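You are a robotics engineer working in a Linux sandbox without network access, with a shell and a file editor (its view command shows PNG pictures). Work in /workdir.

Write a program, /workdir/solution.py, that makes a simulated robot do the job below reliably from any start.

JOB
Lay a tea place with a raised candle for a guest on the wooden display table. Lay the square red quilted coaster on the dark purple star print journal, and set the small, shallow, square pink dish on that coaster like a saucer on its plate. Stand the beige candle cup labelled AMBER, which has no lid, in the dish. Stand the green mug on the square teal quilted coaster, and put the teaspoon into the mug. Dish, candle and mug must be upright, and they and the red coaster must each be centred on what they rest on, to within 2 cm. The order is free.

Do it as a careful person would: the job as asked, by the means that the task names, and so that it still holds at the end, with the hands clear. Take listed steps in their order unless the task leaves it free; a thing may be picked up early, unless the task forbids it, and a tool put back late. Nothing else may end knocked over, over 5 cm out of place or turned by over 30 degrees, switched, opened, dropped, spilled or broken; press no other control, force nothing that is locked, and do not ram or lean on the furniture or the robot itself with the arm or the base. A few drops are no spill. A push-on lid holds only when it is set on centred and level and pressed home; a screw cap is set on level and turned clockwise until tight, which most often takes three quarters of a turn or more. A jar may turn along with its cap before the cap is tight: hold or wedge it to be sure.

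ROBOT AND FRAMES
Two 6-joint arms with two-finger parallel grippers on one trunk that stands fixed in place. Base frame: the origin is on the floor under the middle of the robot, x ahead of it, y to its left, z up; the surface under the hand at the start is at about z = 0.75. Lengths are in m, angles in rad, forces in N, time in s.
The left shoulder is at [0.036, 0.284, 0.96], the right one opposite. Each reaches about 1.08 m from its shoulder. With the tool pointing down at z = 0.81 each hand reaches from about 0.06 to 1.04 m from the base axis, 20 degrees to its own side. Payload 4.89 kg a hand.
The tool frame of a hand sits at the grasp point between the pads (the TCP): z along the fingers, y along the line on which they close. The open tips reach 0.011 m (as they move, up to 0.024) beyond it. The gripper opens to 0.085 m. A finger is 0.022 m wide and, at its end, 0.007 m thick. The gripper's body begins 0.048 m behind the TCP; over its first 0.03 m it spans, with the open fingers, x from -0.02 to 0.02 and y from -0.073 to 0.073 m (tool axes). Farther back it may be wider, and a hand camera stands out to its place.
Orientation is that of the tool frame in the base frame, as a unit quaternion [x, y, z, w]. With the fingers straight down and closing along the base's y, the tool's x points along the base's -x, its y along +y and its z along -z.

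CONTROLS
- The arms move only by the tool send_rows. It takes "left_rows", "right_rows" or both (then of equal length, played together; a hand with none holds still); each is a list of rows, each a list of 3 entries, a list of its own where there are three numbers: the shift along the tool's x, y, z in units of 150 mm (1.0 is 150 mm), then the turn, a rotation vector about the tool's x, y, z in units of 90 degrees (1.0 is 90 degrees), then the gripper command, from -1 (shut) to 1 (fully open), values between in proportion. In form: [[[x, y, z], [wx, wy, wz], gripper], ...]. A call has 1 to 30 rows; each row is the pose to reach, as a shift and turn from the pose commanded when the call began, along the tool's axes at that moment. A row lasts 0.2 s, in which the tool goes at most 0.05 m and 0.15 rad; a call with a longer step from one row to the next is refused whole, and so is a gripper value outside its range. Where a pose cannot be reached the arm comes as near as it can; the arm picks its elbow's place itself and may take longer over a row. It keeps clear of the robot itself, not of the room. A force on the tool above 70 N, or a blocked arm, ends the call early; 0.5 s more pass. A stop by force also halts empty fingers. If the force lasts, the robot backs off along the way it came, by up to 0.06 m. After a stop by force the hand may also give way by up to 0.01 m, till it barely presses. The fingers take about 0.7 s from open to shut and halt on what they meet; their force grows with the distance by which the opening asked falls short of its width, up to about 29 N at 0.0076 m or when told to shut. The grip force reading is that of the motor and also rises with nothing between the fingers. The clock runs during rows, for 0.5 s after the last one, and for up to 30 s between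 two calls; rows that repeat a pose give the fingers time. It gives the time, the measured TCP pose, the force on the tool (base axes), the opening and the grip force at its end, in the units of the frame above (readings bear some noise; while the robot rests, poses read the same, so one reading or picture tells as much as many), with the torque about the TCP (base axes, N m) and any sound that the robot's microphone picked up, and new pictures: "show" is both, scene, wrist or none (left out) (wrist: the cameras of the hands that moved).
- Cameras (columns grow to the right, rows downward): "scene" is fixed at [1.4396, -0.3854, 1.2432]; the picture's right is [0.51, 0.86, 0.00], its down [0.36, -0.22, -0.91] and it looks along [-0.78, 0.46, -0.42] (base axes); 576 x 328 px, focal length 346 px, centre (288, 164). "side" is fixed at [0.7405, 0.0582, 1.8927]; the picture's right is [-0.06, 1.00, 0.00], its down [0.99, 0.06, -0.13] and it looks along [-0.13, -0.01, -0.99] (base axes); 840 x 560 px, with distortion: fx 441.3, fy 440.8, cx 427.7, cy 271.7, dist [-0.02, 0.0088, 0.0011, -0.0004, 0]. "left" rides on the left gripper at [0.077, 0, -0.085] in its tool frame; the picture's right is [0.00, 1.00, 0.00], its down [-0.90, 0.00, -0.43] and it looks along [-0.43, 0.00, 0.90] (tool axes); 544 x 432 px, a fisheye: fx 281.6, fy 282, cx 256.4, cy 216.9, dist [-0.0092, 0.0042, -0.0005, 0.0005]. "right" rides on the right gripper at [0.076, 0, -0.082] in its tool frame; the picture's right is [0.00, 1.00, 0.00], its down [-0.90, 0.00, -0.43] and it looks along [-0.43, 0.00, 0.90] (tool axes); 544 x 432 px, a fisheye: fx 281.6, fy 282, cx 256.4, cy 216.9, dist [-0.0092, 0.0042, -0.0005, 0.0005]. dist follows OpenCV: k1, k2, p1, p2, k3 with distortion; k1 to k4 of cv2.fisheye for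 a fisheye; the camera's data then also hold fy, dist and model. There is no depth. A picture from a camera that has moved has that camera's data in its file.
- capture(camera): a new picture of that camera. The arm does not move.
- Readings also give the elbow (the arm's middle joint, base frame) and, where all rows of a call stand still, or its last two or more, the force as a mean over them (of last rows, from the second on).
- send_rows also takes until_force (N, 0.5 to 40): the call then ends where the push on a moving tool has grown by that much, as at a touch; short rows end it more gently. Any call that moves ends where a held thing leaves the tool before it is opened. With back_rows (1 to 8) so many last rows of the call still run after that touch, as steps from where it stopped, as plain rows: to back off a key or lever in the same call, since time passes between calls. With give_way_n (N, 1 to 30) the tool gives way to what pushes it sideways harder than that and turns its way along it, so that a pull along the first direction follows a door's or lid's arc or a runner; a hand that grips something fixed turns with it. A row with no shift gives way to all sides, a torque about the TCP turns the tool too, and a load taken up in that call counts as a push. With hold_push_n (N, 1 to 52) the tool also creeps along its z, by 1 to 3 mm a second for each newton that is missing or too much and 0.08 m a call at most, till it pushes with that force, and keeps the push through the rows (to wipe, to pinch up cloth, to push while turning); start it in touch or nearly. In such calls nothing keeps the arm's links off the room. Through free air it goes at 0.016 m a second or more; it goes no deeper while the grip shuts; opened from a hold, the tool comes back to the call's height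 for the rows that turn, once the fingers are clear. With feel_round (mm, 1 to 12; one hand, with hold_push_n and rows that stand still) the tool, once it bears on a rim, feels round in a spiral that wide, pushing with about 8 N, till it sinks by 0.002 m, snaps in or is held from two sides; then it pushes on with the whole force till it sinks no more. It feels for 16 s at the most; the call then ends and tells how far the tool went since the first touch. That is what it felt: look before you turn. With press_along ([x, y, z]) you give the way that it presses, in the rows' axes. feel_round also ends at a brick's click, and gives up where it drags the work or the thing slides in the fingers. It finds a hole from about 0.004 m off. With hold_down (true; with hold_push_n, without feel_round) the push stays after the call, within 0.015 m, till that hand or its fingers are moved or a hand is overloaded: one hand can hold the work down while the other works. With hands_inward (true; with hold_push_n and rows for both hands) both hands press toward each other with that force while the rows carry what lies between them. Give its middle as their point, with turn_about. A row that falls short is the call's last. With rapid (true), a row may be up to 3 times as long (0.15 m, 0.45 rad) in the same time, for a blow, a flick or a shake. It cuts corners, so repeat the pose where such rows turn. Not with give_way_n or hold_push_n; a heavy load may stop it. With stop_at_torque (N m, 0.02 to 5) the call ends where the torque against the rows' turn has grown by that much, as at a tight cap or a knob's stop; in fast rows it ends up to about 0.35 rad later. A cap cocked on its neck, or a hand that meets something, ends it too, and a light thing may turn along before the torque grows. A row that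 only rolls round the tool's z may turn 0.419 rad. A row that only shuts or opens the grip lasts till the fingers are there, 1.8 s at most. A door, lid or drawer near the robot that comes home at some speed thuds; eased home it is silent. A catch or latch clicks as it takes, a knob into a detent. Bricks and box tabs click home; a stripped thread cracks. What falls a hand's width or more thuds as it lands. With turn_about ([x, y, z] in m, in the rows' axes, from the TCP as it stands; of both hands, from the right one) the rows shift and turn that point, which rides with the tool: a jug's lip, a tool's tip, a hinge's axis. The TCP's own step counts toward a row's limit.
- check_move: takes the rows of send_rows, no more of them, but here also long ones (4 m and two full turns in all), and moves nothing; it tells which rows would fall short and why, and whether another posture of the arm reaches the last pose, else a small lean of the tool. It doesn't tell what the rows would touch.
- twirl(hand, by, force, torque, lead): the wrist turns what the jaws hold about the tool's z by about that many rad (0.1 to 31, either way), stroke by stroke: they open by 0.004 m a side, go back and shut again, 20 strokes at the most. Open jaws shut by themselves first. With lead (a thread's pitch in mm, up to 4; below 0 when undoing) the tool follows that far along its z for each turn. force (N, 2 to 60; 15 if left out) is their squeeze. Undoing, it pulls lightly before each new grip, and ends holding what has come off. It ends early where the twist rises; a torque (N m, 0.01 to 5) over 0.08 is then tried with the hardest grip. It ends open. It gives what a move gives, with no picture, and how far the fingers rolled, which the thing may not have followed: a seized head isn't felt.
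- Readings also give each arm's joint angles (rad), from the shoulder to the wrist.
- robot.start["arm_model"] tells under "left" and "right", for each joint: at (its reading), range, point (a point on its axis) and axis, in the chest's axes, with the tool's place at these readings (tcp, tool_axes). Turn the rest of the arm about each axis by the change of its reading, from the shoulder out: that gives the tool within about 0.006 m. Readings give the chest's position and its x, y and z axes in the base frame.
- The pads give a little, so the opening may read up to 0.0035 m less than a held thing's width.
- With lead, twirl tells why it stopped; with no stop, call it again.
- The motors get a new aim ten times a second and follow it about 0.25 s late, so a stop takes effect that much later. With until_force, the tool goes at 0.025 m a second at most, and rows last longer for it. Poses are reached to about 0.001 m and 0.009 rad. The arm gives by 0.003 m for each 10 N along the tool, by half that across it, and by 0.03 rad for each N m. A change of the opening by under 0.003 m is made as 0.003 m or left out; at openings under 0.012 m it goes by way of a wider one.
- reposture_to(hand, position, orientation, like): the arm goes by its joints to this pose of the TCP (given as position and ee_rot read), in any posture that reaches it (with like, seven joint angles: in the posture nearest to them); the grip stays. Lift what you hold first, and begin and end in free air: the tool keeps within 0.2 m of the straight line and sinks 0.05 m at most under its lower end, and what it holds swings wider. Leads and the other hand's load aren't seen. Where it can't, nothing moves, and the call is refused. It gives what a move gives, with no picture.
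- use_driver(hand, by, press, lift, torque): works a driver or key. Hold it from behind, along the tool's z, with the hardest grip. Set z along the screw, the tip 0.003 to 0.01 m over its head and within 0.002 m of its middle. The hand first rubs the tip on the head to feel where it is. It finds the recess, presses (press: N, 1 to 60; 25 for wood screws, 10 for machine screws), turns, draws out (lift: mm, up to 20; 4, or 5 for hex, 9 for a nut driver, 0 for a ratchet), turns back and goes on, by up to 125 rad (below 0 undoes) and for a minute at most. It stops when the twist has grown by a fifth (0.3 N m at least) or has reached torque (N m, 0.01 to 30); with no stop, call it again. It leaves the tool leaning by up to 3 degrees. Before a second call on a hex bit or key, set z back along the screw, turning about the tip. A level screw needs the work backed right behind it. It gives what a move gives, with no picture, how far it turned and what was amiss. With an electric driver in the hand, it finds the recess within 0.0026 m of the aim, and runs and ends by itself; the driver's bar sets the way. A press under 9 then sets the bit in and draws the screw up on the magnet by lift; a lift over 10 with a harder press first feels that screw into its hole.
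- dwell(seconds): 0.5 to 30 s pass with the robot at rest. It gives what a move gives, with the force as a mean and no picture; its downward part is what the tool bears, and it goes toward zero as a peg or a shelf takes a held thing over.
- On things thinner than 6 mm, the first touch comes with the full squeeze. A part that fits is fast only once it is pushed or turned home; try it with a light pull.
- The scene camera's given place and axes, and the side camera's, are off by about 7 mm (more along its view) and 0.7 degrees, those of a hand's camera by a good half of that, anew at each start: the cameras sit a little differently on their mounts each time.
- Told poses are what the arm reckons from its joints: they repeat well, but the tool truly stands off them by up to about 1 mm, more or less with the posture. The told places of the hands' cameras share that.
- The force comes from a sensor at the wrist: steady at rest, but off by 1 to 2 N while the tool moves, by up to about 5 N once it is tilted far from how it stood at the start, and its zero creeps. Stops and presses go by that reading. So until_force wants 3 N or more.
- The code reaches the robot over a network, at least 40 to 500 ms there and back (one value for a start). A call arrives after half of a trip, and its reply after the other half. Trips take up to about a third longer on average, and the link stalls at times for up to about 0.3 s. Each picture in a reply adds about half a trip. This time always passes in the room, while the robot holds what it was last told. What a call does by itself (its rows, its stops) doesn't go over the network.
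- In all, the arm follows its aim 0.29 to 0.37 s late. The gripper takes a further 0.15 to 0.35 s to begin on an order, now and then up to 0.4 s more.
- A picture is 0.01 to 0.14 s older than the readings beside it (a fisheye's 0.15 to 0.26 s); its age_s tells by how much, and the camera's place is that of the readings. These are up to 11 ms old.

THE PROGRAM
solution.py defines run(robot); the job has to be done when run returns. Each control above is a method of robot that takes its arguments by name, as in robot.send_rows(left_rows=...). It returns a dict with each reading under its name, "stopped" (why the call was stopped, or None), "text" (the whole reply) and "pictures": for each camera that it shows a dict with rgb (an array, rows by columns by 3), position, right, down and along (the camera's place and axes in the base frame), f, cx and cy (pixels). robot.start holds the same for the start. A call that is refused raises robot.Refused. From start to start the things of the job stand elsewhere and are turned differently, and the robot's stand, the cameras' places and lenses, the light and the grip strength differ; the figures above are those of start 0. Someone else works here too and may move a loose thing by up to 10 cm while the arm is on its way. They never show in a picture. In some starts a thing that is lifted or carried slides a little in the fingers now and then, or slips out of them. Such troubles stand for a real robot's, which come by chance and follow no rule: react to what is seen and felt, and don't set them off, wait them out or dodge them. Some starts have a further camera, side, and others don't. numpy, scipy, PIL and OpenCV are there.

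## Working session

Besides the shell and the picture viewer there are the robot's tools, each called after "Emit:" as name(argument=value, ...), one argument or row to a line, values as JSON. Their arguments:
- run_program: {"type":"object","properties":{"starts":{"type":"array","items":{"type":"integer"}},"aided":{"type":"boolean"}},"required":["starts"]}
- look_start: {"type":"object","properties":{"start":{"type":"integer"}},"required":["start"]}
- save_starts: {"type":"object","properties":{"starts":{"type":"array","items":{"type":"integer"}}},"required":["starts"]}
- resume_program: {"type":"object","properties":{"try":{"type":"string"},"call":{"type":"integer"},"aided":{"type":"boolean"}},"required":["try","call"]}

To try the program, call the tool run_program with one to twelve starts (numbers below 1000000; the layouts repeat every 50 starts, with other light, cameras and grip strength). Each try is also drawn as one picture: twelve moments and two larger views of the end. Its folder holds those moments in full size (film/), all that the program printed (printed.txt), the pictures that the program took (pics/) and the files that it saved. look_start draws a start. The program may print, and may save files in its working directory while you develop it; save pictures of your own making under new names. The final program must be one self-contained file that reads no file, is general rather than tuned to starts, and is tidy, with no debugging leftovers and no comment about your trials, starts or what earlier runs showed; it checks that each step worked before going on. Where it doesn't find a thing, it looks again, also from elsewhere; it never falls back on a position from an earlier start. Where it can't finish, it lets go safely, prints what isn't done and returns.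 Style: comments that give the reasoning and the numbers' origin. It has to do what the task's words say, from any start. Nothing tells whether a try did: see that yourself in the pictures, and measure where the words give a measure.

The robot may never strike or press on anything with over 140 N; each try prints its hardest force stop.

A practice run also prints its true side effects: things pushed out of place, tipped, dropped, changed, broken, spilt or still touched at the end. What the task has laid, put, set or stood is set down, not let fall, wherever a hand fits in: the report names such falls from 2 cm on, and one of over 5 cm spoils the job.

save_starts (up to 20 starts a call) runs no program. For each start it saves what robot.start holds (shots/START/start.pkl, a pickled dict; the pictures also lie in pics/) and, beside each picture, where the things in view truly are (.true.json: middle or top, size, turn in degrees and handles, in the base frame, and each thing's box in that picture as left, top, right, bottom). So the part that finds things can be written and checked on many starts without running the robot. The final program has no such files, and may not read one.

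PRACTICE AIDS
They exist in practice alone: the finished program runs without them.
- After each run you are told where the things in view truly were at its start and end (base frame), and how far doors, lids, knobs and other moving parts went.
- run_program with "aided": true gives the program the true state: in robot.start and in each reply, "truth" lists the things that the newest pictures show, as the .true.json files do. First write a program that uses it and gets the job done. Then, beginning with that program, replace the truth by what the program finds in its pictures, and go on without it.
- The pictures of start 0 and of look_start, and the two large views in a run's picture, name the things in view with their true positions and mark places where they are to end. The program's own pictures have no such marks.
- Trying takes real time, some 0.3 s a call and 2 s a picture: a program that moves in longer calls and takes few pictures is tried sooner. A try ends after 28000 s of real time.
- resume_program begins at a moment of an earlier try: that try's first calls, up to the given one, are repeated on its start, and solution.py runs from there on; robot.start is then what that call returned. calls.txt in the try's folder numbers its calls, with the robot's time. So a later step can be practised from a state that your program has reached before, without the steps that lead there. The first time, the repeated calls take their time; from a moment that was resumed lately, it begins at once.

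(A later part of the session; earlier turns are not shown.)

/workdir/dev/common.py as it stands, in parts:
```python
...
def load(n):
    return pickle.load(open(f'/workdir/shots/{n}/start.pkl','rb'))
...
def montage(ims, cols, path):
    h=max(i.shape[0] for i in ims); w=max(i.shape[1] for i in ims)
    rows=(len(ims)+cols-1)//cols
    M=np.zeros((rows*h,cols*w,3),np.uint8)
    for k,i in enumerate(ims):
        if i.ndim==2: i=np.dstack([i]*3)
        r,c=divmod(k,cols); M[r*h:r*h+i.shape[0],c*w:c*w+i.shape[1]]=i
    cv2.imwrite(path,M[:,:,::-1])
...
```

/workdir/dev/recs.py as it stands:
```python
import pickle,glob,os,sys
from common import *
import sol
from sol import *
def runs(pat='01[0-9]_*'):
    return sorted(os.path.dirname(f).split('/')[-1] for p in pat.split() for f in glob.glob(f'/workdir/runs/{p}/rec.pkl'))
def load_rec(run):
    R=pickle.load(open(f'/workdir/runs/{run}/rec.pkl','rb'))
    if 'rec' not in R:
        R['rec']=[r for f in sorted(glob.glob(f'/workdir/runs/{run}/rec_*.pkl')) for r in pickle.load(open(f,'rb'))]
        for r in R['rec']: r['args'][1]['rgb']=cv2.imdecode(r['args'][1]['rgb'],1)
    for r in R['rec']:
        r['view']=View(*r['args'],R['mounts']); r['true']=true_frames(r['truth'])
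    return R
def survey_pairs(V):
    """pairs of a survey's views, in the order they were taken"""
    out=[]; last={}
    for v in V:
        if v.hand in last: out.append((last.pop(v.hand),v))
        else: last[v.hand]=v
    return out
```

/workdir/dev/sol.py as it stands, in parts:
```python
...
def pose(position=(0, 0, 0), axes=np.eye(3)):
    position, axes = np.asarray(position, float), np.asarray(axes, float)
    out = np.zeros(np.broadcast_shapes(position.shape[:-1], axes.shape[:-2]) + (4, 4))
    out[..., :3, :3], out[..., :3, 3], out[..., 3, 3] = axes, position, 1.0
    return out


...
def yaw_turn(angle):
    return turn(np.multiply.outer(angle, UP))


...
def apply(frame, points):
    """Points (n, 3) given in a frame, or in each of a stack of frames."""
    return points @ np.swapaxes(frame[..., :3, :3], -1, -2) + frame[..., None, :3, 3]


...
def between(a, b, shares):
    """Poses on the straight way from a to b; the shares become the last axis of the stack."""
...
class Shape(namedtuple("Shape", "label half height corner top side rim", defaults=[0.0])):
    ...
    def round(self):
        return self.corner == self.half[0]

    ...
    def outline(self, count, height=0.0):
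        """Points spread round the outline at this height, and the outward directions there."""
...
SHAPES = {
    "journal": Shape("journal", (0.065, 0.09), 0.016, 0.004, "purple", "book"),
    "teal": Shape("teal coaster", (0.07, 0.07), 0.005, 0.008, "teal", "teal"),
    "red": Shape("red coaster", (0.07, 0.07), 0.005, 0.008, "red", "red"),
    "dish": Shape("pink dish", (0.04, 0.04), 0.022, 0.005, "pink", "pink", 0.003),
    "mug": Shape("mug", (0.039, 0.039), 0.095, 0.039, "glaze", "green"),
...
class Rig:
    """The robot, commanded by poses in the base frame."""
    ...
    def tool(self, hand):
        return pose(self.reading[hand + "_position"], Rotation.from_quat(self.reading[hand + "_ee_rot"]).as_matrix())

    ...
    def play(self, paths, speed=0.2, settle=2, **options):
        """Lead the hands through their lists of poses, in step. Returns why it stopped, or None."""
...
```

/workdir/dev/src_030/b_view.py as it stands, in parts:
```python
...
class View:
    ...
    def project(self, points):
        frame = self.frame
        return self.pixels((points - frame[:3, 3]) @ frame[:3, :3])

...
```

Emit:
run_program(
  starts=[37,38,19,26,36,3,12,33],
  aided=true,
)

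```text
start 37: the program ran to its end; ended at 439 s after 233 calls; force stops 0; side effects: none; picture: runs/034_start37/film.png
truly, at the start (base frame, m): quilted blossom print coaster middle [0.384, 0.221, 0.752], turned 179.0 degrees; cloth-bound star print journal middle [0.621, 0.163, 0.758], turned -120.0 degrees; pin dish middle [0.838, 0.043, 0.761], turned 111.0 degrees; scented candle middle [0.836, 0.217, 0.794], turned 8.0 degrees; mug middle [0.56, -0.029, 0.797], turned -90.0 degrees; quilted tiger print coaster middle [0.4, 0.05, 0.752], turned -163.0 degrees; teaspoon middle [0.458, -0.31, 0.757], turned -103.0 degrees; folded orange grove print pyjama shorts middle [0.466, 0.499, 0.802], turned -92.0 degrees; folded orange grove print pyjama shorts middle [0.461, 0.496, 0.781], turned -90.0 degrees; quilted tiger print clutch middle [0.791, 0.561, 1.034], turned -93.0 degrees; thank-you card middle [0.64, -0.2, 0.75], turned -88.0 degrees; thank-you card middle [0.64, -0.31, 0.75], turned -92.0 degrees; folded orange grove print pyjama shorts middle [0.456, 0.499, 0.76], turned -92.0 degrees; ticket roll middle [0.65, -0.05, 0.778], turned -90.0 degrees; embossing press lever middle [0.906, -0.36, 1.013], turned to -0.0 degrees (shut 0.0, open 58.0); security tag pin middle [0.765, -0.292, 0.765], turned -90.0 degrees
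truly, at the end (base frame, m): quilted blossom print coaster middle [0.621, 0.164, 0.768], turned 149.0 degrees; cloth-bound star print journal middle [0.621, 0.163, 0.758], turned -120.0 degrees; pin dish middle [0.62, 0.165, 0.782], turned 149.0 degrees; scented candle middle [0.62, 0.165, 0.819], turned 23.0 degrees; mug middle [0.4, 0.041, 0.802], turned -85.0 degrees; quilted tiger print coaster middle [0.4, 0.05, 0.752], turned -163.0 degrees; teaspoon middle [0.397, 0.076, 0.823], turned -89.0 degrees; folded orange grove print pyjama shorts middle [0.466, 0.499, 0.802], turned -92.0 degrees; folded orange grove print pyjama shorts middle [0.461, 0.496, 0.781], turned -90.0 degrees; folded orange grove print pyjama shorts middle [0.456, 0.499, 0.76], turned -92.0 degrees; gift tag middle [0.61, -0.46, 0.75], turned -90.0 degrees
truly, parts that move: embossing press lever turns from 0 (shut) to 58 (open) degrees: -0 at the start, -0 to -0 on the way, -0 at the end; ticket printer print key slides from 0 (shut) to 2 (open) mm: -0 at the start, -0 to -0 on the way, -0 at the end; ticket printer lid turns from 0 (shut) to 105 (open) degrees: -0 at the start, -0 to -0 on the way, -0 at the end; ticket printer power dial turns from 0 (shut) to 90 (open) degrees: 0 at the start, 0 to 0 on the way, 0 at the end
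red coaster: the fingers did not come down beside it
left [] t 439

start 38: the program ran to its end; ended at 899 s after 427 calls; force stops 0; side effects: none; picture: runs/034_start38/film.png
truly, at the start (base frame, m): quilted blossom print coaster middle [0.416, 0.211, 0.752], turned 107.0 degrees; cloth-bound star print journal middle [0.656, 0.156, 0.758], turned 9.0 degrees; pin dish middle [0.844, -0.014, 0.761], turned -43.0 degrees; scented candle middle [0.901, 0.142, 0.794], turned -48.0 degrees; mug middle [0.511, -0.22, 0.797], turned -90.0 degrees; quilted tiger print coaster middle [0.47, 0.008, 0.752], turned -5.0 degrees; teaspoon middle [0.427, -0.368, 0.757], turned 148.0 degrees; embossing press lever middle [0.906, -0.41, 1.013], turned to -0.0 degrees (shut 0.0, open 58.0); folded orange grove print pyjama shorts middle [0.466, 0.449, 0.802], turned -92.0 degrees; quilted tiger print clutch middle [0.791, 0.511, 1.034], turned -93.0 degrees; folded orange grove print pyjama shorts middle [0.461, 0.446, 0.781], turned -90.0 degrees; thank-you card middle [0.64, -0.25, 0.75], turned -88.0 degrees; thank-you card middle [0.64, -0.36, 0.75], turned -92.0 degrees; security tag pin middle [0.765, -0.342, 0.765], turned -90.0 degrees; folded orange grove print pyjama shorts middle [0.456, 0.449, 0.76], turned -92.0 degrees; ticket roll middle [0.65, -0.1, 0.778], turned -90.0 degrees
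truly, at the end (base frame, m): quilted blossom print coaster middle [0.656, 0.157, 0.768], turned 69.0 degrees; cloth-bound star print journal middle [0.656, 0.156, 0.758], turned 9.0 degrees; pin dish middle [0.656, 0.156, 0.782], turned -21.0 degrees; scented candle middle [0.655, 0.157, 0.819], turned -83.0 degrees; mug middle [0.471, -0.001, 0.802], turned -80.0 degrees; quilted tiger print coaster middle [0.47, 0.008, 0.752], turned -5.0 degrees; teaspoon middle [0.471, -0.001, 0.823], turned 100.0 degrees; folded orange grove print pyjama shorts middle [0.466, 0.449, 0.802], turned -92.0 degrees; folded orange grove print pyjama shorts middle [0.461, 0.446, 0.781], turned -90.0 degrees; folded orange grove print pyjama shorts middle [0.456, 0.449, 0.76], turned -92.0 degrees; quilted tiger print clutch middle [0.791, 0.511, 1.034], turned -93.0 degrees; gift tag middle [0.61, -0.51, 0.75], turned -90.0 degrees
truly, parts that move: embossing press lever turns from 0 (shut) to 58 (open) degrees: -0 at the start, -0 to -0 on the way, -0 at the end; ticket printer print key slides from 0 (shut) to 2 (open) mm: -0 at the start, -0 to -0 on the way, -0 at the end; ticket printer lid turns from 0 (shut) to 105 (open) degrees: -0 at the start, -0 to -0 on the way, -0 at the end; ticket printer power dial turns from 0 (shut) to 90 (open) degrees: 0 at the start, 0 to 0 on the way, 0 at the end
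red coaster: it has been moved
teaspoon: something has been moved
red coaster: it has been moved
red coaster: it has been moved
red coaster: it has been moved
left [] t 898

start 19: the program ran to its end; ended at 796 s after 341 calls; force stops 0; side effects: none; picture: runs/034_start19/film.png
truly, at the start (base frame, m): quilted blossom print coaster middle [0.315, 0.254, 0.752], turned -68.0 degrees; cloth-bound star print journal middle [0.52, 0.24, 0.758], turned -90.0 degrees; pin dish middle [0.854, 0.01, 0.761], turned 77.0 degrees; scented candle middle [0.89, 0.154, 0.794], turned 178.0 degrees; mug middle [0.585, 0.061, 0.797], turned -90.0 degrees; quilted tiger print coaster middle [0.326, 0.033, 0.752], turned 72.0 degrees; teaspoon middle [0.364, -0.242, 0.757], turned -85.0 degrees; quilted tiger print clutch middle [0.691, 0.561, 1.034], turned -93.0 degrees; ticket roll middle [0.55, -0.05, 0.778], turned -90.0 degrees; folded orange grove print pyjama shorts middle [0.366, 0.499, 0.802], turned -92.0 degrees; quilted tiger print tote bag middle [0.776, 0.568, 1.053], turned -93.0 degrees; folded orange grove print pyjama shorts middle [0.361, 0.496, 0.781], turned -90.0 degrees; thank-you card middle [0.54, -0.2, 0.75], turned -88.0 degrees; folded orange grove print pyjama shorts middle [0.356, 0.499, 0.76], turned -92.0 degrees
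truly, at the end (base frame, m): quilted blossom print coaster middle [0.518, 0.241, 0.768], turned 0.0 degrees; cloth-bound star print journal middle [0.52, 0.24, 0.758], turned -90.0 degrees; pin dish middle [0.518, 0.242, 0.782], turned 89.0 degrees; scented candle middle [0.517, 0.242, 0.819], turned 148.0 degrees; mug middle [0.319, 0.024, 0.802], turned -122.0 degrees; quilted tiger print coaster middle [0.326, 0.033, 0.752], turned 72.0 degrees; teaspoon middle [0.318, 0.025, 0.823], turned 57.0 degrees; folded orange grove print pyjama shorts middle [0.366, 0.499, 0.802], turned -92.0 degrees; folded orange grove print pyjama shorts middle [0.361, 0.496, 0.781], turned -90.0 degrees; quilted tiger print clutch middle [0.691, 0.561, 1.034], turned -93.0 degrees; folded orange grove print pyjama shorts middle [0.356, 0.499, 0.76], turned -92.0 degrees; gift tag middle [0.51, -0.46, 0.75], turned -90.0 degrees; wrapped lemon print soap bar middle [0.53, -0.59, 0.765], turned -86.0 degrees; thank-you card middle [0.54, -0.31, 0.75], turned -92.0 degrees; gift tag middle [0.59, -0.46, 0.75], turned -87.0 degrees; star print scrunchie middle [0.594, 0.598, 0.765], turned -90.0 degrees
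truly, parts that move: embossing press lever turns from 0 (shut) to 58 (open) degrees: -0 at the start, -0 to -0 on the way, -0 at the end; ticket printer print key slides from 0 (shut) to 2 (open) mm: -0 at the start, -0 to -0 on the way, -0 at the end; ticket printer lid turns from 0 (shut) to 105 (open) degrees: -0 at the start, -0 to -0 on the way, -0 at the end; ticket printer power dial turns from 0 (shut) to 90 (open) degrees: 0 at the start, 0 to 0 on the way, 0 at the end; embossing press ram slides from 0 (shut) to 27 (open) mm: -0 at the start, -0 to -0 on the way, -0 at the end
red coaster: it has been moved
red coaster: it has been moved
red coaster: it has been moved
left [] t 795

start 26: the program ran to its end; ended at 489 s after 251 calls; force stops 0; side effects: none; picture: runs/034_start26/film.png
truly, at the start (base frame, m): quilted blossom print coaster middle [0.3, 0.24, 0.752], turned -90.0 degrees; cloth-bound star print journal middle [0.477, 0.238, 0.758], turned -9.0 degrees; pin dish middle [0.906, 0.002, 0.761], turned 26.0 degrees; scented candle middle [0.612, 0.155, 0.794], turned 75.0 degrees; mug middle [0.395, -0.116, 0.797], turned -90.0 degrees; quilted tiger print coaster middle [0.337, 0.035, 0.752], turned 176.0 degrees; teaspoon middle [0.455, -0.276, 0.757], turned 85.0 degrees; ticket roll middle [0.55, -0.05, 0.778], turned -90.0 degrees; thank-you card middle [0.54, -0.2, 0.75], turned -88.0 degrees; quilted tiger print clutch middle [0.691, 0.561, 1.034], turned -93.0 degrees; embossing press lever middle [0.806, -0.36, 1.013], turned to -0.0 degrees (shut 0.0, open 58.0); security tag pin middle [0.665, -0.292, 0.765], turned -90.0 degrees; thank-you card middle [0.54, -0.31, 0.75], turned -92.0 degrees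; ticket printer print key middle [0.816, -0.168, 0.842], slid to -0.0 (shut 0.0, open 0.002); security tag middle [0.665, -0.3, 0.76], turned -90.0 degrees; brass tag tray middle [0.665, -0.34, 0.759], turned -90.0 degrees
truly, at the end (base frame, m): quilted blossom print coaster middle [0.476, 0.237, 0.768], turned -99.0 degrees; cloth-bound star print journal middle [0.477, 0.238, 0.758], turned -9.0 degrees; pin dish middle [0.476, 0.237, 0.782], turned 81.0 degrees; scented candle middle [0.475, 0.239, 0.819], turned 82.0 degrees; mug middle [0.339, 0.025, 0.802], turned -76.0 degrees; quilted tiger print coaster middle [0.337, 0.035, 0.752], turned 176.0 degrees; teaspoon middle [0.338, 0.025, 0.823], turned 102.0 degrees; folded orange grove print pyjama shorts middle [0.366, 0.499, 0.802], turned -92.0 degrees; folded orange grove print pyjama shorts middle [0.361, 0.496, 0.781], turned -90.0 degrees; quilted tiger print clutch middle [0.691, 0.561, 1.034], turned -93.0 degrees; folded orange grove print pyjama shorts middle [0.356, 0.499, 0.76], turned -92.0 degrees; gift tag middle [0.51, -0.46, 0.75], turned -90.0 degrees; wrapped lemon print soap bar middle [0.53, -0.59, 0.765], turned -86.0 degrees; thank-you card middle [0.54, -0.31, 0.75], turned -92.0 degrees; gift tag middle [0.59, -0.46, 0.75], turned -87.0 degrees; star print scrunchie middle [0.594, 0.598, 0.765], turned -90.0 degrees
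truly, parts that move: embossing press lever turns from 0 (shut) to 58 (open) degrees: -0 at the start, -0 to -0 on the way, -0 at the end; ticket printer print key slides from 0 (shut) to 2 (open) mm: -0 at the start, -0 to -0 on the way, -0 at the end; ticket printer lid turns from 0 (shut) to 105 (open) degrees: -0 at the start, -0 to -0 on the way, -0 at the end; ticket printer power dial turns from 0 (shut) to 90 (open) degrees: 0 at the start, 0 to 0 on the way, 0 at the end; embossing press ram slides from 0 (shut) to 27 (open) mm: -0 at the start, -0 to -0 on the way, -0 at the end
teaspoon: stopped in row 6 (right hand): the held thing left the tool
left [] t 489

start 36: the program ran to its end; ended at 505 s after 263 calls; force stops 0; side effects: none; picture: runs/034_start36/film.png
truly, at the start (base frame, m): quilted blossom print coaster middle [0.339, 0.297, 0.752], turned -66.0 degrees; cloth-bound star print journal middle [0.575, 0.271, 0.758], turned -160.0 degrees; pin dish middle [0.975, 0.054, 0.761], turned -80.0 degrees; scented candle middle [0.855, 0.233, 0.794], turned 2.0 degrees; mug middle [0.5, -0.027, 0.797], turned -90.0 degrees; quilted tiger print coaster middle [0.37, 0.1, 0.752], turned -90.0 degrees; teaspoon middle [0.403, -0.287, 0.757], turned 26.0 degrees; quilted tiger print clutch middle [0.741, 0.611, 1.034], turned -93.0 degrees; ticket roll middle [0.6, 0.0, 0.778], turned -90.0 degrees; embossing press lever middle [0.856, -0.31, 1.013], turned to -0.0 degrees (shut 0.0, open 58.0); thank-you card middle [0.59, -0.15, 0.75], turned -88.0 degrees; thank-you card middle [0.59, -0.26, 0.75], turned -92.0 degrees; quilted tiger print tote bag middle [0.826, 0.618, 1.053], turned -93.0 degrees; folded orange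 grove print pyjama shorts middle [0.416, 0.549, 0.802], turned -92.0 degrees; security tag pin middle [0.715, -0.242, 0.765], turned -90.0 degrees; security tag middle [0.715, -0.25, 0.76], turned -90.0 degrees
truly, at the end (base frame, m): quilted blossom print coaster middle [0.574, 0.271, 0.768], turned -70.0 degrees; cloth-bound star print journal middle [0.575, 0.271, 0.758], turned -160.0 degrees; pin dish middle [0.575, 0.271, 0.782], turned 20.0 degrees; scented candle middle [0.573, 0.271, 0.819], turned 37.0 degrees; mug middle [0.37, 0.09, 0.802], turned -90.0 degrees; quilted tiger print coaster middle [0.37, 0.1, 0.752], turned -90.0 degrees; teaspoon middle [0.366, 0.091, 0.823], turned 75.0 degrees; folded orange grove print pyjama shorts middle [0.416, 0.549, 0.802], turned -92.0 degrees; folded orange grove print pyjama shorts middle [0.411, 0.546, 0.781], turned -90.0 degrees; folded orange grove print pyjama shorts middle [0.406, 0.549, 0.76], turned -92.0 degrees; quilted tiger print clutch middle [0.741, 0.611, 1.034], turned -93.0 degrees; gift tag middle [0.56, -0.41, 0.75], turned -90.0 degrees; wrapped lemon print soap bar middle [0.58, -0.54, 0.765], turned -86.0 degrees
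truly, parts that move: embossing press lever turns from 0 (shut) to 58 (open) degrees: -0 at the start, -0 to -0 on the way, -0 at the end; ticket printer print key slides from 0 (shut) to 2 (open) mm: -0 at the start, -0 to -0 on the way, -0 at the end; ticket printer lid turns from 0 (shut) to 105 (open) degrees: -0 at the start, -0 to -0 on the way, -0 at the end; ticket printer power dial turns from 0 (shut) to 90 (open) degrees: 0 at the start, 0 to 0 on the way, 0 at the end; embossing press ram slides from 0 (shut) to 27 (open) mm: -0 at the start, -0 to -0 on the way, -0 at the end
red coaster: something has been moved
left [] t 505

start 3: the program ran to its end; ended at 640 s after 294 calls; force stops 0; side effects: none; picture: runs/034_start3/film.png
truly, at the start (base frame, m): quilted blossom print coaster middle [0.461, 0.165, 0.752], turned 5.0 degrees; cloth-bound star print journal middle [0.666, 0.2, 0.758], turned -107.0 degrees; pin dish middle [0.918, -0.022, 0.761], turned 156.0 degrees; scented candle middle [1.01, 0.106, 0.794], turned 44.0 degrees; mug middle [0.704, 0.002, 0.797], turned -90.0 degrees; quilted tiger print coaster middle [0.47, 0.0, 0.752], turned -90.0 degrees; teaspoon middle [0.605, -0.259, 0.757], turned -83.0 degrees; folded orange grove print pyjama shorts middle [0.516, 0.449, 0.802], turned -92.0 degrees; folded orange grove print pyjama shorts middle [0.511, 0.446, 0.781], turned -90.0 degrees; folded orange grove print pyjama shorts middle [0.506, 0.449, 0.76], turned -92.0 degrees; quilted tiger print clutch middle [0.841, 0.511, 1.034], turned -93.0 degrees
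truly, at the end (base frame, m): quilted blossom print coaster middle [0.665, 0.201, 0.768], turned -17.0 degrees; cloth-bound star print journal middle [0.666, 0.2, 0.758], turned -107.0 degrees; pin dish middle [0.666, 0.202, 0.782], turned 163.0 degrees; scented candle middle [0.665, 0.204, 0.819], turned 88.0 degrees; mug middle [0.465, -0.012, 0.802], turned -118.0 degrees; quilted tiger print coaster middle [0.47, -0.001, 0.752], turned -90.0 degrees; teaspoon middle [0.464, -0.012, 0.824], turned 59.0 degrees; folded orange grove print pyjama shorts middle [0.516, 0.449, 0.802], turned -92.0 degrees; folded orange grove print pyjama shorts middle [0.511, 0.446, 0.781], turned -90.0 degrees; folded orange grove print pyjama shorts middle [0.506, 0.449, 0.76], turned -92.0 degrees
truly, parts that move: ticket printer print key slides from 0 (shut) to 2 (open) mm: -0 at the start, -0 to -0 on the way, -0 at the end; ticket printer lid turns from 0 (shut) to 105 (open) degrees: -0 at the start, -0 to -0 on the way, -0 at the end; ticket printer power dial turns from 0 (shut) to 90 (open) degrees: 0 at the start, 0 to 0 on the way, 0 at the end; embossing press ram slides from 0 (shut) to 27 (open) mm: -0 at the start, -0 to -0 on the way, -0 at the end
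red coaster: the fingers did not come down beside it
left [] t 639

start 12: the program ran to its end; ended at 619 s after 267 calls; force stops 0; side effects: none; picture: runs/034_start12/film.png
truly, at the start (base frame, m): quilted blossom print coaster middle [0.431, 0.159, 0.752], turned -65.0 degrees; cloth-bound star print journal middle [0.67, 0.19, 0.758], turned -90.0 degrees; pin dish middle [0.857, -0.051, 0.761], turned 9.0 degrees; scented candle middle [1.064, 0.143, 0.794], turned 174.0 degrees; mug middle [0.758, 0.014, 0.797], turned -90.0 degrees; quilted tiger print coaster middle [0.495, -0.055, 0.752], turned 50.0 degrees; teaspoon middle [0.431, -0.32, 0.757], turned 6.0 degrees; ticket roll middle [0.7, -0.1, 0.778], turned -90.0 degrees; thank-you card middle [0.69, -0.25, 0.75], turned -88.0 degrees; folded orange grove print pyjama shorts middle [0.516, 0.449, 0.802], turned -92.0 degrees; folded orange grove print pyjama shorts middle [0.511, 0.446, 0.781], turned -90.0 degrees; thank-you card middle [0.69, -0.36, 0.75], turned -92.0 degrees; folded orange grove print pyjama shorts middle [0.506, 0.449, 0.76], turned -92.0 degrees; quilted tiger print clutch middle [0.841, 0.511, 1.034], turned -93.0 degrees
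truly, at the end (base frame, m): quilted blossom print coaster middle [0.668, 0.192, 0.768], turned -90.0 degrees; cloth-bound star print journal middle [0.67, 0.19, 0.758], turned -90.0 degrees; pin dish middle [0.669, 0.191, 0.782], turned 0.0 degrees; scented candle middle [0.667, 0.192, 0.819], turned -141.0 degrees; mug middle [0.488, -0.062, 0.802], turned -133.0 degrees; quilted tiger print coaster middle [0.495, -0.055, 0.752], turned 50.0 degrees; teaspoon middle [0.485, -0.057, 0.823], turned 32.0 degrees; folded orange grove print pyjama shorts middle [0.516, 0.449, 0.802], turned -92.0 degrees; folded orange grove print pyjama shorts middle [0.511, 0.446, 0.781], turned -90.0 degrees; folded orange grove print pyjama shorts middle [0.506, 0.449, 0.76], turned -92.0 degrees
truly, parts that move: ticket printer print key slides from 0 (shut) to 2 (open) mm: -0 at the start, -0 to -0 on the way, -0 at the end; ticket printer lid turns from 0 (shut) to 105 (open) degrees: -0 at the start, -0 to -0 on the way, -0 at the end; ticket printer power dial turns from 0 (shut) to 90 (open) degrees: 0 at the start, 0 to 0 on the way, 0 at the end
red coaster: the fingers did not come down beside it
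left [] t 618

start 33: the program ran to its end; ended at 539 s after 262 calls; force stops 0; side effects: none; picture: runs/034_start33/film.png
truly, at the start (base frame, m): quilted blossom print coaster middle [0.485, 0.22, 0.752], turned 92.0 degrees; cloth-bound star print journal middle [0.732, 0.202, 0.758], turned -84.0 degrees; pin dish middle [1.013, -0.044, 0.761], turned -96.0 degrees; scented candle middle [0.949, 0.161, 0.794], turned 173.0 degrees; mug middle [0.706, 0.011, 0.797], turned -90.0 degrees; quilted tiger print coaster middle [0.54, 0.021, 0.752], turned -16.0 degrees; teaspoon middle [0.542, -0.241, 0.757], turned -130.0 degrees; ticket roll middle [0.75, -0.1, 0.778], turned -90.0 degrees; thank-you card middle [0.74, -0.25, 0.75], turned -88.0 degrees; thank-you card middle [0.74, -0.36, 0.75], turned -92.0 degrees; folded orange grove print pyjama shorts middle [0.566, 0.449, 0.802], turned -92.0 degrees; security tag pin middle [0.865, -0.342, 0.765], turned -90.0 degrees; folded orange grove print pyjama shorts middle [0.561, 0.446, 0.781], turned -90.0 degrees; quilted tiger print clutch middle [0.891, 0.511, 1.034], turned -93.0 degrees; security tag middle [0.865, -0.35, 0.76], turned -90.0 degrees; folded orange grove print pyjama shorts middle [0.556, 0.449, 0.76], turned -92.0 degrees
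truly, at the end (base frame, m): quilted blossom print coaster middle [0.731, 0.202, 0.768], turned 20.0 degrees; cloth-bound star print journal middle [0.732, 0.202, 0.758], turned -84.0 degrees; pin dish middle [0.731, 0.2, 0.782], turned -160.0 degrees; scented candle middle [0.731, 0.2, 0.819], turned -152.0 degrees; mug middle [0.536, 0.012, 0.802], turned -109.0 degrees; quilted tiger print coaster middle [0.54, 0.021, 0.752], turned -16.0 degrees; teaspoon middle [0.546, 0.045, 0.823], turned -107.0 degrees; folded orange grove print pyjama shorts middle [0.566, 0.449, 0.802], turned -92.0 degrees; folded orange grove print pyjama shorts middle [0.561, 0.446, 0.781], turned -90.0 degrees; folded orange grove print pyjama shorts middle [0.556, 0.449, 0.76], turned -92.0 degrees
truly, parts that move: ticket printer print key slides from 0 (shut) to 2 (open) mm: -0 at the start, -0 to -0 on the way, -0 at the end; ticket printer lid turns from 0 (shut) to 105 (open) degrees: -0 at the start, -0 to -0 on the way, -0 at the end; ticket printer power dial turns from 0 (shut) to 90 (open) degrees: 0 at the start, 0 to 0 on the way, 0 at the end; embossing press lever turns from 0 (shut) to 58 (open) degrees: -0 at the start, -0 to -0 on the way, -0 at the end; embossing press ram slides from 0 (shut) to 27 (open) mm: -0 at the start, -0 to -0 on the way, -0 at the end
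red coaster: the fingers did not come down beside it
left [] t 538
```

```bash
cd /workdir; for d in runs/034_*; do echo "== $d"; grep -E "LAST|SLIDE|slid by|TROUBLE|PLAN red|MOVED" $d/log.txt | cut -c1-120 | sed 's/ 0.0\]/]/; s/ unsure \[\]//' | tr '\n' '|'; echo; done
```

```text
== runs/034_start12
136 PLAN red on journal left+right g24 t0 w162|172 MOVED red [18.6 24.3] m0.90 now red[0.1 -1.7 0.0] yaw1|172 TROUBLE red coaster: the fingers did not come down beside it|213 LAST mug[0.9 -0.8] yaw-3 m0.64 b0.2|276 LAST spoon[-0.7 -0.2] yaw1 m0.84 b0.4|328 PLAN red on journal left+right g16 t0 w162|360 LAST red[0.1 -1.6] yaw0 m0.36 b20.0|450 LAST dish[0.3 -1.4] yaw-0 m0.92 b0.1|514 LAST candle[-1.8 -3.6] m0.36 b0.3|561 LAST candle[-0.5 -2.5] m0.55 b0.5|
== runs/034_start19
142 SLIDE by [0.0 -30.0] 23|142 PLAN red on None right g24 t0 w70|167 LAST red[0.5 1.1] yaw0 m0.63 b0.2|177 MOVED red [-1.6 11.1] m0.77 now red[-0.3 1.5 0.0] yaw-0|177 slid by [-1.6 -18.9] 9|177 SLIDE by [0.0 -15.0] 11|177 PLAN red on None right g22 t0 w70|201 LAST red[0.4 0.4] yaw-0 m0.72 b0.3 unsure ['red']|206 TROUBLE red coaster: it has been moved|243 LAST mug[2.0 -0.9] yaw-0 m0.73 b0.2|300 LAST spoon[-0.9 0.6] yaw0 m0.35 b0.4|349 SLIDE by [0.0 -15.0] 11|349 PLAN red on None right g21 t0 w70|372 LAST red[0.4 -0.0] yaw-0 m0.73 b0.3|381 MOVED red [-1.0 4.8] m0.82 now red[0.2 1.0 0.0] yaw0|381 slid by [-1.0 -10.2] 4|381 SLIDE by [0.0 15.0] 11|381 PLAN red on None right g19 t0 w70|405 LAST red[0.3 0.6] yaw0 m0.71 b0.3 unsure ['red']|410 TROUBLE red coaster: it has been moved|426 SLIDE by [0.0 -15.0] 11|426 PLAN red on None right g18 t0 w70|449 LAST red[0.5 0.1] yaw-0 m0.73 b0.3|458 MOVED red [0.2 3.9] m0.82 now red[0.3 1.1 0.0] yaw0|458 slid by [0.2 -11.1] 5|458 PLAN red on journal left+right g18 t0 w162|494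 LAST red[-0.1 0.7] yaw0 m0.21 b20.0 unsure ['red', 'mug']|500 TROUBLE red coaster: it has been moved|529 PLAN red on journal left+right g17 t0 w162|564 LAST red[-0.4 0.5] yaw0 m0.29 b20.0 unsure ['mug']|651 LAST dish[-0.5 -0.8] yaw0 m0.89 b0.1 unsure ['candle']|732 LAST candle[0.2 1.0] m0.64 b0.3|
== runs/034_start26
110 SLIDE by [15.0 -15.0] -11|110 PLAN red on None right g18 t0 w70|133 LAST red[0.2 -0.1] yaw-0 m0.64 b0.2|141 slid by [13.9 -13.6] -10|141 PLAN red on journal left+right g16 t0 w162|172 LAST red[0.1 -0.6] yaw0 m0.18 b20.0|231 LAST mug[-1.1 0.2] yaw3 m0.72 b0.2|276 LAST dish[-0.8 -0.7] yaw-0 m0.78 b0.2|339 LAST candle[-1.5 0.0] m0.76 b0.1|400 LAST spoon[-1.1 0.2] yaw-0 m0.80 b0.4|408 TROUBLE teaspoon: stopped in row 6 (right hand): the held thing left the tool|438 LAST spoon[-1.3 -1.0 -1.0] yaw0 tilt5 m0.79 b0.4|
== runs/034_start3
139 SLIDE by [0.0 15.0] 0|139 PLAN red on None left g17 t0 w70|161 LAST red[1.1 0.3] yaw-1 m0.91 b0.3|170 MOVED red [-0.8 -6.2] m0.88 now red[0.9 0.5 0.0] yaw-1|170 slid by [-0.8 8.8] 0|170 PLAN red on journal left+right g10 t0 w162|204 MOVED red [-2.6 41.4] m0.78 now red[1.0 0.6 0.0] yaw0|204 TROUBLE red coaster: the fingers did not come down beside it|242 LAST mug[0.7 0.0] yaw-0 m0.68 b0.2|300 LAST spoon[-1.0 -0.8] yaw-1 m0.58 b0.5|351 SLIDE by [0.0 -30.0] -11|351 PLAN red on None left g16 t0 w70|372 LAST red[1.7 1.5] yaw0 m0.85 b0.2|380 slid by [-0.7 -29.7] -11|380 PLAN red on journal left+right g16 t0 w162|412 LAST red[0.1 0.6] yaw-0 m0.40 b20.0|487 LAST dish[1.2 -1.6] yaw-0 m0.90 b0.2|547 LAST candle[2.1 1.5] m0.60 b0.1|
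== runs/034_start33
115 PLAN red on journal left+right g12 t0 w162|152 MOVED red [61.1 -25.5] m0.88 now red[-0.7 -0.8 0.0] yaw-0|152 TROUBLE red coaster: the fingers did not come down beside it|192 LAST mug[1.2 1.3] yaw-3 m0.67 b0.2|240 LAST spoon[0.8 1.4] yaw-1 m0.85 b0.4|288 SLIDE by [-30.0] -11|288 PLAN red on None left g24 t0 w70|309 LAST red[1.8 1.2] yaw-0 m0.93 b0.2|318 slid by [-29.7] -11|318 PLAN red on journal left+right g24 t0 w162|347 LAST red[0.7 0.5] yaw-0 m0.59 b20.0|420 LAST dish[1.6 0.9] yaw-0 m0.77 b0.5|483 LAST candle[0.9 1.7] m0.86 b0.1|
== runs/034_start36
115 SLIDE by [30.0 -15.0] -23|115 PLAN red on None right g19 t0 w70|138 LAST red[-0.4 1.3] yaw-0 m0.88 b0.3|147 slid by [29.3 -15.9] -21|147 PLAN red on journal left+right g18 t0 w162|170 MOVED red [-2.2 2.1] m0.90 now red[-1.2 0.5 0.0] yaw-0|170 TROUBLE red coaster: something has been moved|204 LAST mug[0.6 0.7] yaw0 m0.71 b0.2|252 LAST spoon[-0.6 1.2] yaw1 m0.89 b0.4|293 SLIDE by [45.0] 11|293 PLAN red on None left g18 t0 w70|311 LAST red[0.0 0.5] yaw0 m0.85 b0.3|319 slid by [44.4 0.1] 11|319 PLAN red on journal left+right g18 t0 w162|345 LAST red[-0.4 0.6] yaw-0 m0.22 b20.0|403 LAST dish[-0.1 1.3] yaw-0 m1.00 b0.1|456 LAST candle[0.4 0.8] m0.69 b0.2|
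== runs/034_start37
78 PLAN red on journal left+right g24 t0 w162|132 MOVED red [33.5 49.5] m0.87 now red[-1.5 0.6 0.0] yaw1|132 TROUBLE red coaster: the fingers did not come down beside it|169 LAST mug[0.0 0.5] yaw-0 m0.74 b0.2|215 LAST spoon[-0.8 0.9] yaw-0 m0.67 b0.5|253 PLAN red on journal left+right g24 t0 w162|282 LAST red[-1.2 -0.3] yaw1 m0.31 b20.0|345 LAST dish[-0.0 0.3] yaw-0 m0.87 b0.1|391 LAST candle[-1.0 -1.3] m0.69 b0.1|
== runs/034_start38
85 SLIDE by [0.0 -30.0] -23|85 PLAN red on None left g24 t0 w70|126 LAST red[-0.2 0.2] yaw0 m0.94 b0.2|135 MOVED red [3.8 8.6] m0.90 now red[0.0 0.5 0.0] yaw0|135 slid by [3.8 -21.4] -12|135 PLAN red on journal left+right g13 t0 w162|164 LAST red[-0.2 0.4] yaw1 m0.30 b20.0 unsure ['red']|170 TROUBLE red coaster: it has been moved|205 LAST mug[-0.1 0.4] yaw0 m0.65 b0.2|247 MOVED spoon [-4.3 0.7] m0.95 now spoon[0.5 -0.3 0.0] yaw-1|247 TROUBLE teaspoon: something has been moved|258 SLIDE by [0.0 -15.0] -11|258 PLAN red on None left g24 t0 w70|276 LAST red[0.1 0.2] yaw0 m0.85 b0.4|284 MOVED red [1.3 10.4] m0.87 now red[-0.1 -0.4 0.0] yaw0|284 slid by [1.3 -4.6] -1|284 PLAN red on journal left+right g12 t0 w162|315 LAST red[-0.2 -0.6] yaw0 m0.49 b20.0 unsure ['red']|320 TROUBLE red coaster: it has been moved|357 LAST spoon[0.5 -0.5] yaw-1 m0.82 b0.4|405 SLIDE by [0.0 -15.0] -11|405 PLAN red on None left g24 t0 w70|426 LAST red[-0.0 -0.5] yaw0 m0.85 b0.4|434 MOVED red [0.1 12.7] m0.87 now red[-0.1 -0.2 0.0] yaw0|434 slid by [0.1 -2.3] -0|434 SLIDE by [0.0 -15.0] -11|434 PLAN red on None left g24 t0 w70|452 LAST red[-0.1 -0.2] yaw0 m0.85 b0.4 unsure ['red']|457 TROUBLE red coaster: it has been moved|466 SLIDE by [0.0 -15.0] -11|466 PLAN red on None left g24 t0 w70|485 LAST red[-0.1 -0.2] yaw0 m0.85 b0.4|494 MOVED red [2.9 6.8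] m0.88 now red[-0.0 -1.0 0.0] yaw-1|494 slid by [2.9 -8.2] -3|494 PLAN red on journal left+right g17 t0 w162|524 LAST red[-0.1 -1.0] yaw-0 m0.43 b20.0 unsure ['red']|530 TROUBLE red coaster: it has been moved|683 PLAN red on journal left+right g17 t0 w162|715 LAST red[0.4 -0.8] yaw-0 m0.48 b20.0|786 LAST dish[0.6 -0.0] yaw0 m0.90 b0.1|841 LAST candle[-1.2 -1.5] m0.71 b0.3|
```

```bash
cd /workdir; awk '$2>118 && $2<137' runs/034_start38/calls.txt; awk '$2>160 && $2<178' runs/034_start19/calls.txt; cat > solution.py <<'E'
import sys
sys.path.insert(0,'/workdir/dev')
from sol import *
from common import load
def run(robot):
    s0=load(3)
    for k in ('arm_model','chest position'): robot.start.setdefault(k,s0[k])
    r0=robot.start
    hand='left' if r0['left_position'][2]<0.8 else 'right'
    j=Rig(robot); j.asked[hand]=0.07
    def red():
        t=[t for t in robot.capture(camera=hand)['truth'] if 'blossom print coaster' in t['name']][0]
        return np.array([t['centre'][0]*1000,t['centre'][1]*1000,t['yaw']])
    print(hand,j.tool(hand).round(3))
    for force in (5,10,3,16):
        j.play({hand:j.tool(hand)},settle=4,hold_push_n=force)
        for dy,turn_ in ((-0.015,0),(0.015,0),(-0.015,-0.2),(0.015,0.2)):
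            a=red(); T=j.tool(hand); G=pose(T[:3,3]+(0,dy,0),yaw_turn(turn_)@T[:3,:3])
            st=j.play({hand:between(T,G,np.linspace(0.25,1,4))},speed=0.025,hold_push_n=force)
            print(force,dy,turn_,'coaster',(red()-a).round(1),'tool',((j.tool(hand)-T)[:3,3]*1000).round(1),'F',np.round(j.reading[hand+'_force'],1),st)
E
```

```text
53 119.8 s send_rows
54 120.0 s capture
55 122.1 s send_rows
56 125.9 s send_rows
57 126.1 s capture
58 128.2 s send_rows
59 131.5 s send_rows
60 132.6 s send_rows
61 135.3 s send_rows
62 135.6 s capture
62 160.5 s send_rows
63 160.9 s capture
64 163.2 s send_rows
65 166.8 s send_rows
66 167.2 s capture
67 169.6 s send_rows
68 173.0 s send_rows
69 174.2 s send_rows
70 176.9 s send_rows
71 177.3 s capture
```

Emit:
resume_program(
  try="034_start38",
  call=56,
  aided=true,
)

```text
start 38: the program ran to its end; ended at 178 s after 52 calls; force stops 0; side effects: pot panel is still touched; picture: runs/035_start38/film.png
truly, at the start (base frame, m): quilted blossom print coaster middle [0.416, 0.211, 0.752], turned 107.0 degrees; cloth-bound star print journal middle [0.656, 0.156, 0.758], turned 9.0 degrees; pin dish middle [0.844, -0.014, 0.761], turned -43.0 degrees; scented candle middle [0.901, 0.142, 0.794], turned -48.0 degrees; mug middle [0.511, -0.22, 0.797], turned -90.0 degrees; quilted tiger print coaster middle [0.47, 0.008, 0.752], turned -5.0 degrees; teaspoon middle [0.427, -0.368, 0.757], turned 148.0 degrees; embossing press lever middle [0.906, -0.41, 1.013], turned to -0.0 degrees (shut 0.0, open 58.0); folded orange grove print pyjama shorts middle [0.466, 0.449, 0.802], turned -92.0 degrees; quilted tiger print clutch middle [0.791, 0.511, 1.034], turned -93.0 degrees; folded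 orange grove print pyjama shorts middle [0.461, 0.446, 0.781], turned -90.0 degrees; thank-you card middle [0.64, -0.25, 0.75], turned -88.0 degrees; thank-you card middle [0.64, -0.36, 0.75], turned -92.0 degrees; security tag pin middle [0.765, -0.342, 0.765], turned -90.0 degrees; folded orange grove print pyjama shorts middle [0.456, 0.449, 0.76], turned -92.0 degrees; ticket roll middle [0.65, -0.1, 0.778], turned -90.0 degrees
truly, at the end (base frame, m): quilted blossom print coaster middle [0.43, 0.22, 0.752], turned 119.0 degrees; cloth-bound star print journal middle [0.656, 0.156, 0.758], turned 9.0 degrees; pin dish middle [0.844, -0.014, 0.761], turned -43.0 degrees; scented candle middle [0.901, 0.142, 0.794], turned -48.0 degrees; mug middle [0.511, -0.22, 0.797], turned -90.0 degrees; quilted tiger print coaster middle [0.47, 0.008, 0.752], turned -5.0 degrees; teaspoon middle [0.427, -0.368, 0.757], turned 148.0 degrees; folded orange grove print pyjama shorts middle [0.461, 0.446, 0.781], turned -90.0 degrees; folded orange grove print pyjama shorts middle [0.456, 0.449, 0.76], turned -92.0 degrees; folded orange grove print pyjama shorts middle [0.466, 0.449, 0.802], turned -92.0 degrees; ticket roll middle [0.65, -0.1, 0.778], turned -90.0 degrees; star print scrunchie middle [0.694, 0.548, 0.765], turned -90.0 degrees; gift tag middle [0.61, -0.51, 0.75], turned -90.0 degrees
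truly, parts that move: embossing press lever turns from 0 (shut) to 58 (open) degrees: -0 at the start, -0 to -0 on the way, -0 at the end; ticket printer print key slides from 0 (shut) to 2 (open) mm: -0 at the start, -0 to -0 on the way, -0 at the end; ticket printer lid turns from 0 (shut) to 105 (open) degrees: -0 at the start, -0 to -0 on the way, -0 at the end; ticket printer power dial turns from 0 (shut) to 90 (open) degrees: 0 at the start, 0 to 0 on the way, 0 at the end
left [[-0.686 -0.727  0.006  0.416]
 [-0.727  0.686  0.002  0.211]
 [-0.006 -0.002 -1.     0.771]
 [ 0.     0.     0.     1.   ]]
5 -0.015 0 coaster [  1. -14.   0.] tool [  0.6 -14.    0.1] F [0.8 3.4 5.5] None
5 0.015 0 coaster [ 0. 12.  0.] tool [-0.3 13.2 -0.2] F [ 0.3 -2.8  4.9] None
5 -0.015 -0.2 coaster [ 1. -8. -6.] tool [  0.5 -13.6   0. ] F [1.  2.7 4.9] None
5 0.015 0.2 coaster [0. 7. 5.] tool [-0.9 14.   0.1] F [ 0.6 -2.   3.9] None
10 -0.015 0 coaster [  0. -12.   0.] tool [  1.5 -13.2  -0.1] F [ 1.2  4.7 10.1] None
10 0.015 0 coaster [ 0. 10.  0.] tool [-0.9 11.1 -0.2] F [-0.1 -4.7  9. ] None
10 -0.015 -0.2 coaster [1. 1. 0.] tool [ 0.9 -2.4  0.7] F [ 0.8 -0.4  1.2] stopped in row 4 (left hand): the held thing left the tool; the commanded pose is now the measured one
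10 0.015 0.2 coaster [ 2. 11.  8.] tool [ 0.1 14.2 -0.6] F [-1.2 -2.3 11.2] None
3 -0.015 0 coaster [ -1. -12.   0.] tool [  0.2 -13.6   0.2] F [ 0.2 -0.2  0.4] stopped in row 5 (left hand): the held thing left the tool; the commanded pose is now the measured one
3 0.015 0 coaster [ 2. 14.  5.] tool [-0.5 14.2 -0.2] F [-0.7 -3.   4. ] None
3 -0.015 -0.2 coaster [  1. -10.  -6.] tool [  1.4 -13.9   0. ] F [0.7 1.7 2.8] None
3 0.015 0.2 coaster [1. 4. 1.] tool [-1.2 14.7  0. ] F [0.  0.7 3.4] None
16 -0.015 0 coaster [  1. -13.   0.] tool [  1.7 -13.   -0.1] F [ 0.3  6.1 16.5] None
16 0.015 0 coaster [ 1. 10.  0.] tool [-0.5 10.6 -0.2] F [ 0.5 -8.2 15.1] None
16 -0.015 -0.2 coaster [1. 0. 0.] tool [ 0.8 -5.2  0.7] F [-0.7 -0.9  2.9] stopped in row 5 (left hand): the held thing left the tool; the commanded pose is now the measured one
16 0.015 0.2 coaster [3. 9. 5.] tool [ 0.8 13.6 -0.8] F [-0.6 -4.8 15.7] None
```

```bash
cd /workdir/dev; cat > t_last.py <<'E'
from recs import *
ims=[]
for run in ('034_start37','034_start26'):
    R=load_rec(run); L=[r for r in R['rec'] if r['tag']=='last red'][-2:]
    for r in L:
        v=r['view']; im=np.uint8(v.rgb*(0.45+0.55*v.valid[...,None])).copy()
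        for p in v.project(apply(r['true']['red'],SHAPES['red'].outline(64,0.005)[0])): cv2.circle(im,tuple(np.int32(p).tolist()),2,(0,255,0),-1)
        ims.append(im)
montage(ims,2,'/workdir/view/a.png')
E
OMP_NUM_THREADS=1 python3 t_last.py; grep -n "class View" -A75 ../src/b_view.py
```

```text
22:class View:
23-    """One picture of a hand's fisheye camera."""
24-
25-    def __init__(self, hand, picture, tool, opening, robot_balls, mounts):
26-        self.hand, self.tool, self.opening = hand, tool, opening
27-        self.robot_balls, self.mounts = robot_balls, mounts
28-        self.rgb = cv2.GaussianBlur(np.asarray(picture["rgb"], np.float32), (0, 0), 0.6)
29-        axes = np.stack([picture["right"], picture["down"], picture["along"]], -1)
30-        self.told = pose(picture["position"], Rotation.from_matrix(axes).as_matrix())
31-        self.focal = np.array([picture["f"], picture["fy"]])
32-        self.centre = np.array([picture["cx"], picture["cy"]])
33-        self.bend = np.append(np.asarray(picture["dist"])[::-1], 1.0)
34-        self.mask_robot()
35-        self.wood, self.likes = self._wood(), {}
36-
37-    @property
38-    def frame(self):
39-        """The camera's pose, with the error of its mount taken out."""
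40-        return self.told @ self.mounts[self.hand]
41-
42-    def pixels(self, local):
43-        side = np.maximum(np.hypot(local[..., 0], local[..., 1]), 1e-9)
44-        angle = np.arctan2(side, local[..., 2])
45-        return self.centre + self.focal * local[..., :2] * (angle * np.polyval(self.bend, angle ** 2) / side)[..., None]
46-
47-    def project(self, points):
48-        frame = self.frame
49-        return self.pixels((points - frame[:3, 3]) @ frame[:3, :3])
50-
51-    def local_rays(self, pixels):
52-        flat = (pixels - self.centre) / self.focal
53-        bent = np.linalg.norm(flat, axis=-1, keepdims=True)
54-        angle = bent
55-        for _ in range(4):
56-            angle = bent / np.polyval(self.bend, angle ** 2)
57-        return np.concatenate([unit(flat) * np.sin(angle), np.cos(angle)], -1)
58-
59-    def mask_robot(self):
60-        """Mark the pixels that show the room: inside the lens's circle and not on the robot."""
61-        mask = np.zeros(self.rgb.shape[:2], np.uint8)
62-        cv2.circle(mask, tuple(int(c) for c in self.centre), int(1.04 * self.focal[0]), 1, -1)
63-        to_camera = inverse(self.frame) @ self.tool
64-        tip, half = fingertip(self.opening), self.opening / 2
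65-        # Cross sections (half width in x, y from and to, z) along a finger, its links and the palm.
66-        parts = (((0.011, half + 0.001, half + 0.01, tip), (0.011, half + 0.001, half + 0.018, tip - 0.04)),
67-                 ((0.017, half + 0.002, half + 0.028, tip - 0.045), (0.02, 0.014, 0.072, -0.08)),
68-                 ((0.02, -0.01, 0.022, -0.054), (0.038, -0.01, 0.035, -0.088)))
69-        for side, part in itertools.product((-1, 1), parts):
70-            corners = np.array([(x, side * y, z) for w, y0, y1, z in part for x in (-w, w) for y in (y0, y1)])
71-            halfway = (corners[:, None] + corners).reshape(-1, 3) / 2  # the fisheye bends straight edges
72-            cv2.fillConvexPoly(mask, cv2.convexHull(np.int32(self.pixels(apply(to_camera, halfway)))), 0)
73-        local = apply(inverse(self.frame), self.robot_balls[:, :3])
74-        for spot, middle, radius in zip(self.pixels(local), local, np.minimum(self.robot_balls[:, 3], 0.045)):
75-            if middle[2] > 0:
76-                size = 1.3 * self.focal[0] * np.arcsin(min(1.0, radius / np.linalg.norm(middle)))
77-                cv2.circle(mask, (int(spot[0]), int(spot[1])), int(size), 0, -1)
78-        self.valid = cv2.erode(mask, np.ones((5, 5), np.uint8), borderValue=0)
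79-
80-    def _tint(self):
81-        """Per pixel log(red / green), log(blue / green) and log brightness."""
82-        return cv2.transform(np.log(self.rgb + 8), np.float32([[1, -1, 0], [0, -1, 1], [1 / 3] * 3]))
83-
84-    def _wood(self):
85-        """The table's tint. Measuring against it takes out each picture's exposure and colour cast."""
86-        wood = np.float32([0.38, -0.41, 4.72])  # its usual look, to begin with
87-        values, valid = self.from_above(Patch((0.3, -0.6), (1.05, 0.5), 0.005), TABLE_Z, self._tint())
88-        values = values[valid]
89-        for spread in (0.14, 0.08):
90-            like = values[np.abs(values - wood)[:, :2].max(-1) < spread]
91-            if len(like) > 150:
92-                wood = np.median(like, 0)
93-        return wood
94-
95-    def like(self, colour):
96-        """From 0 to 1 per pixel, how well it fits one of COLOURS."""
97-        if colour not in self.likes:
```

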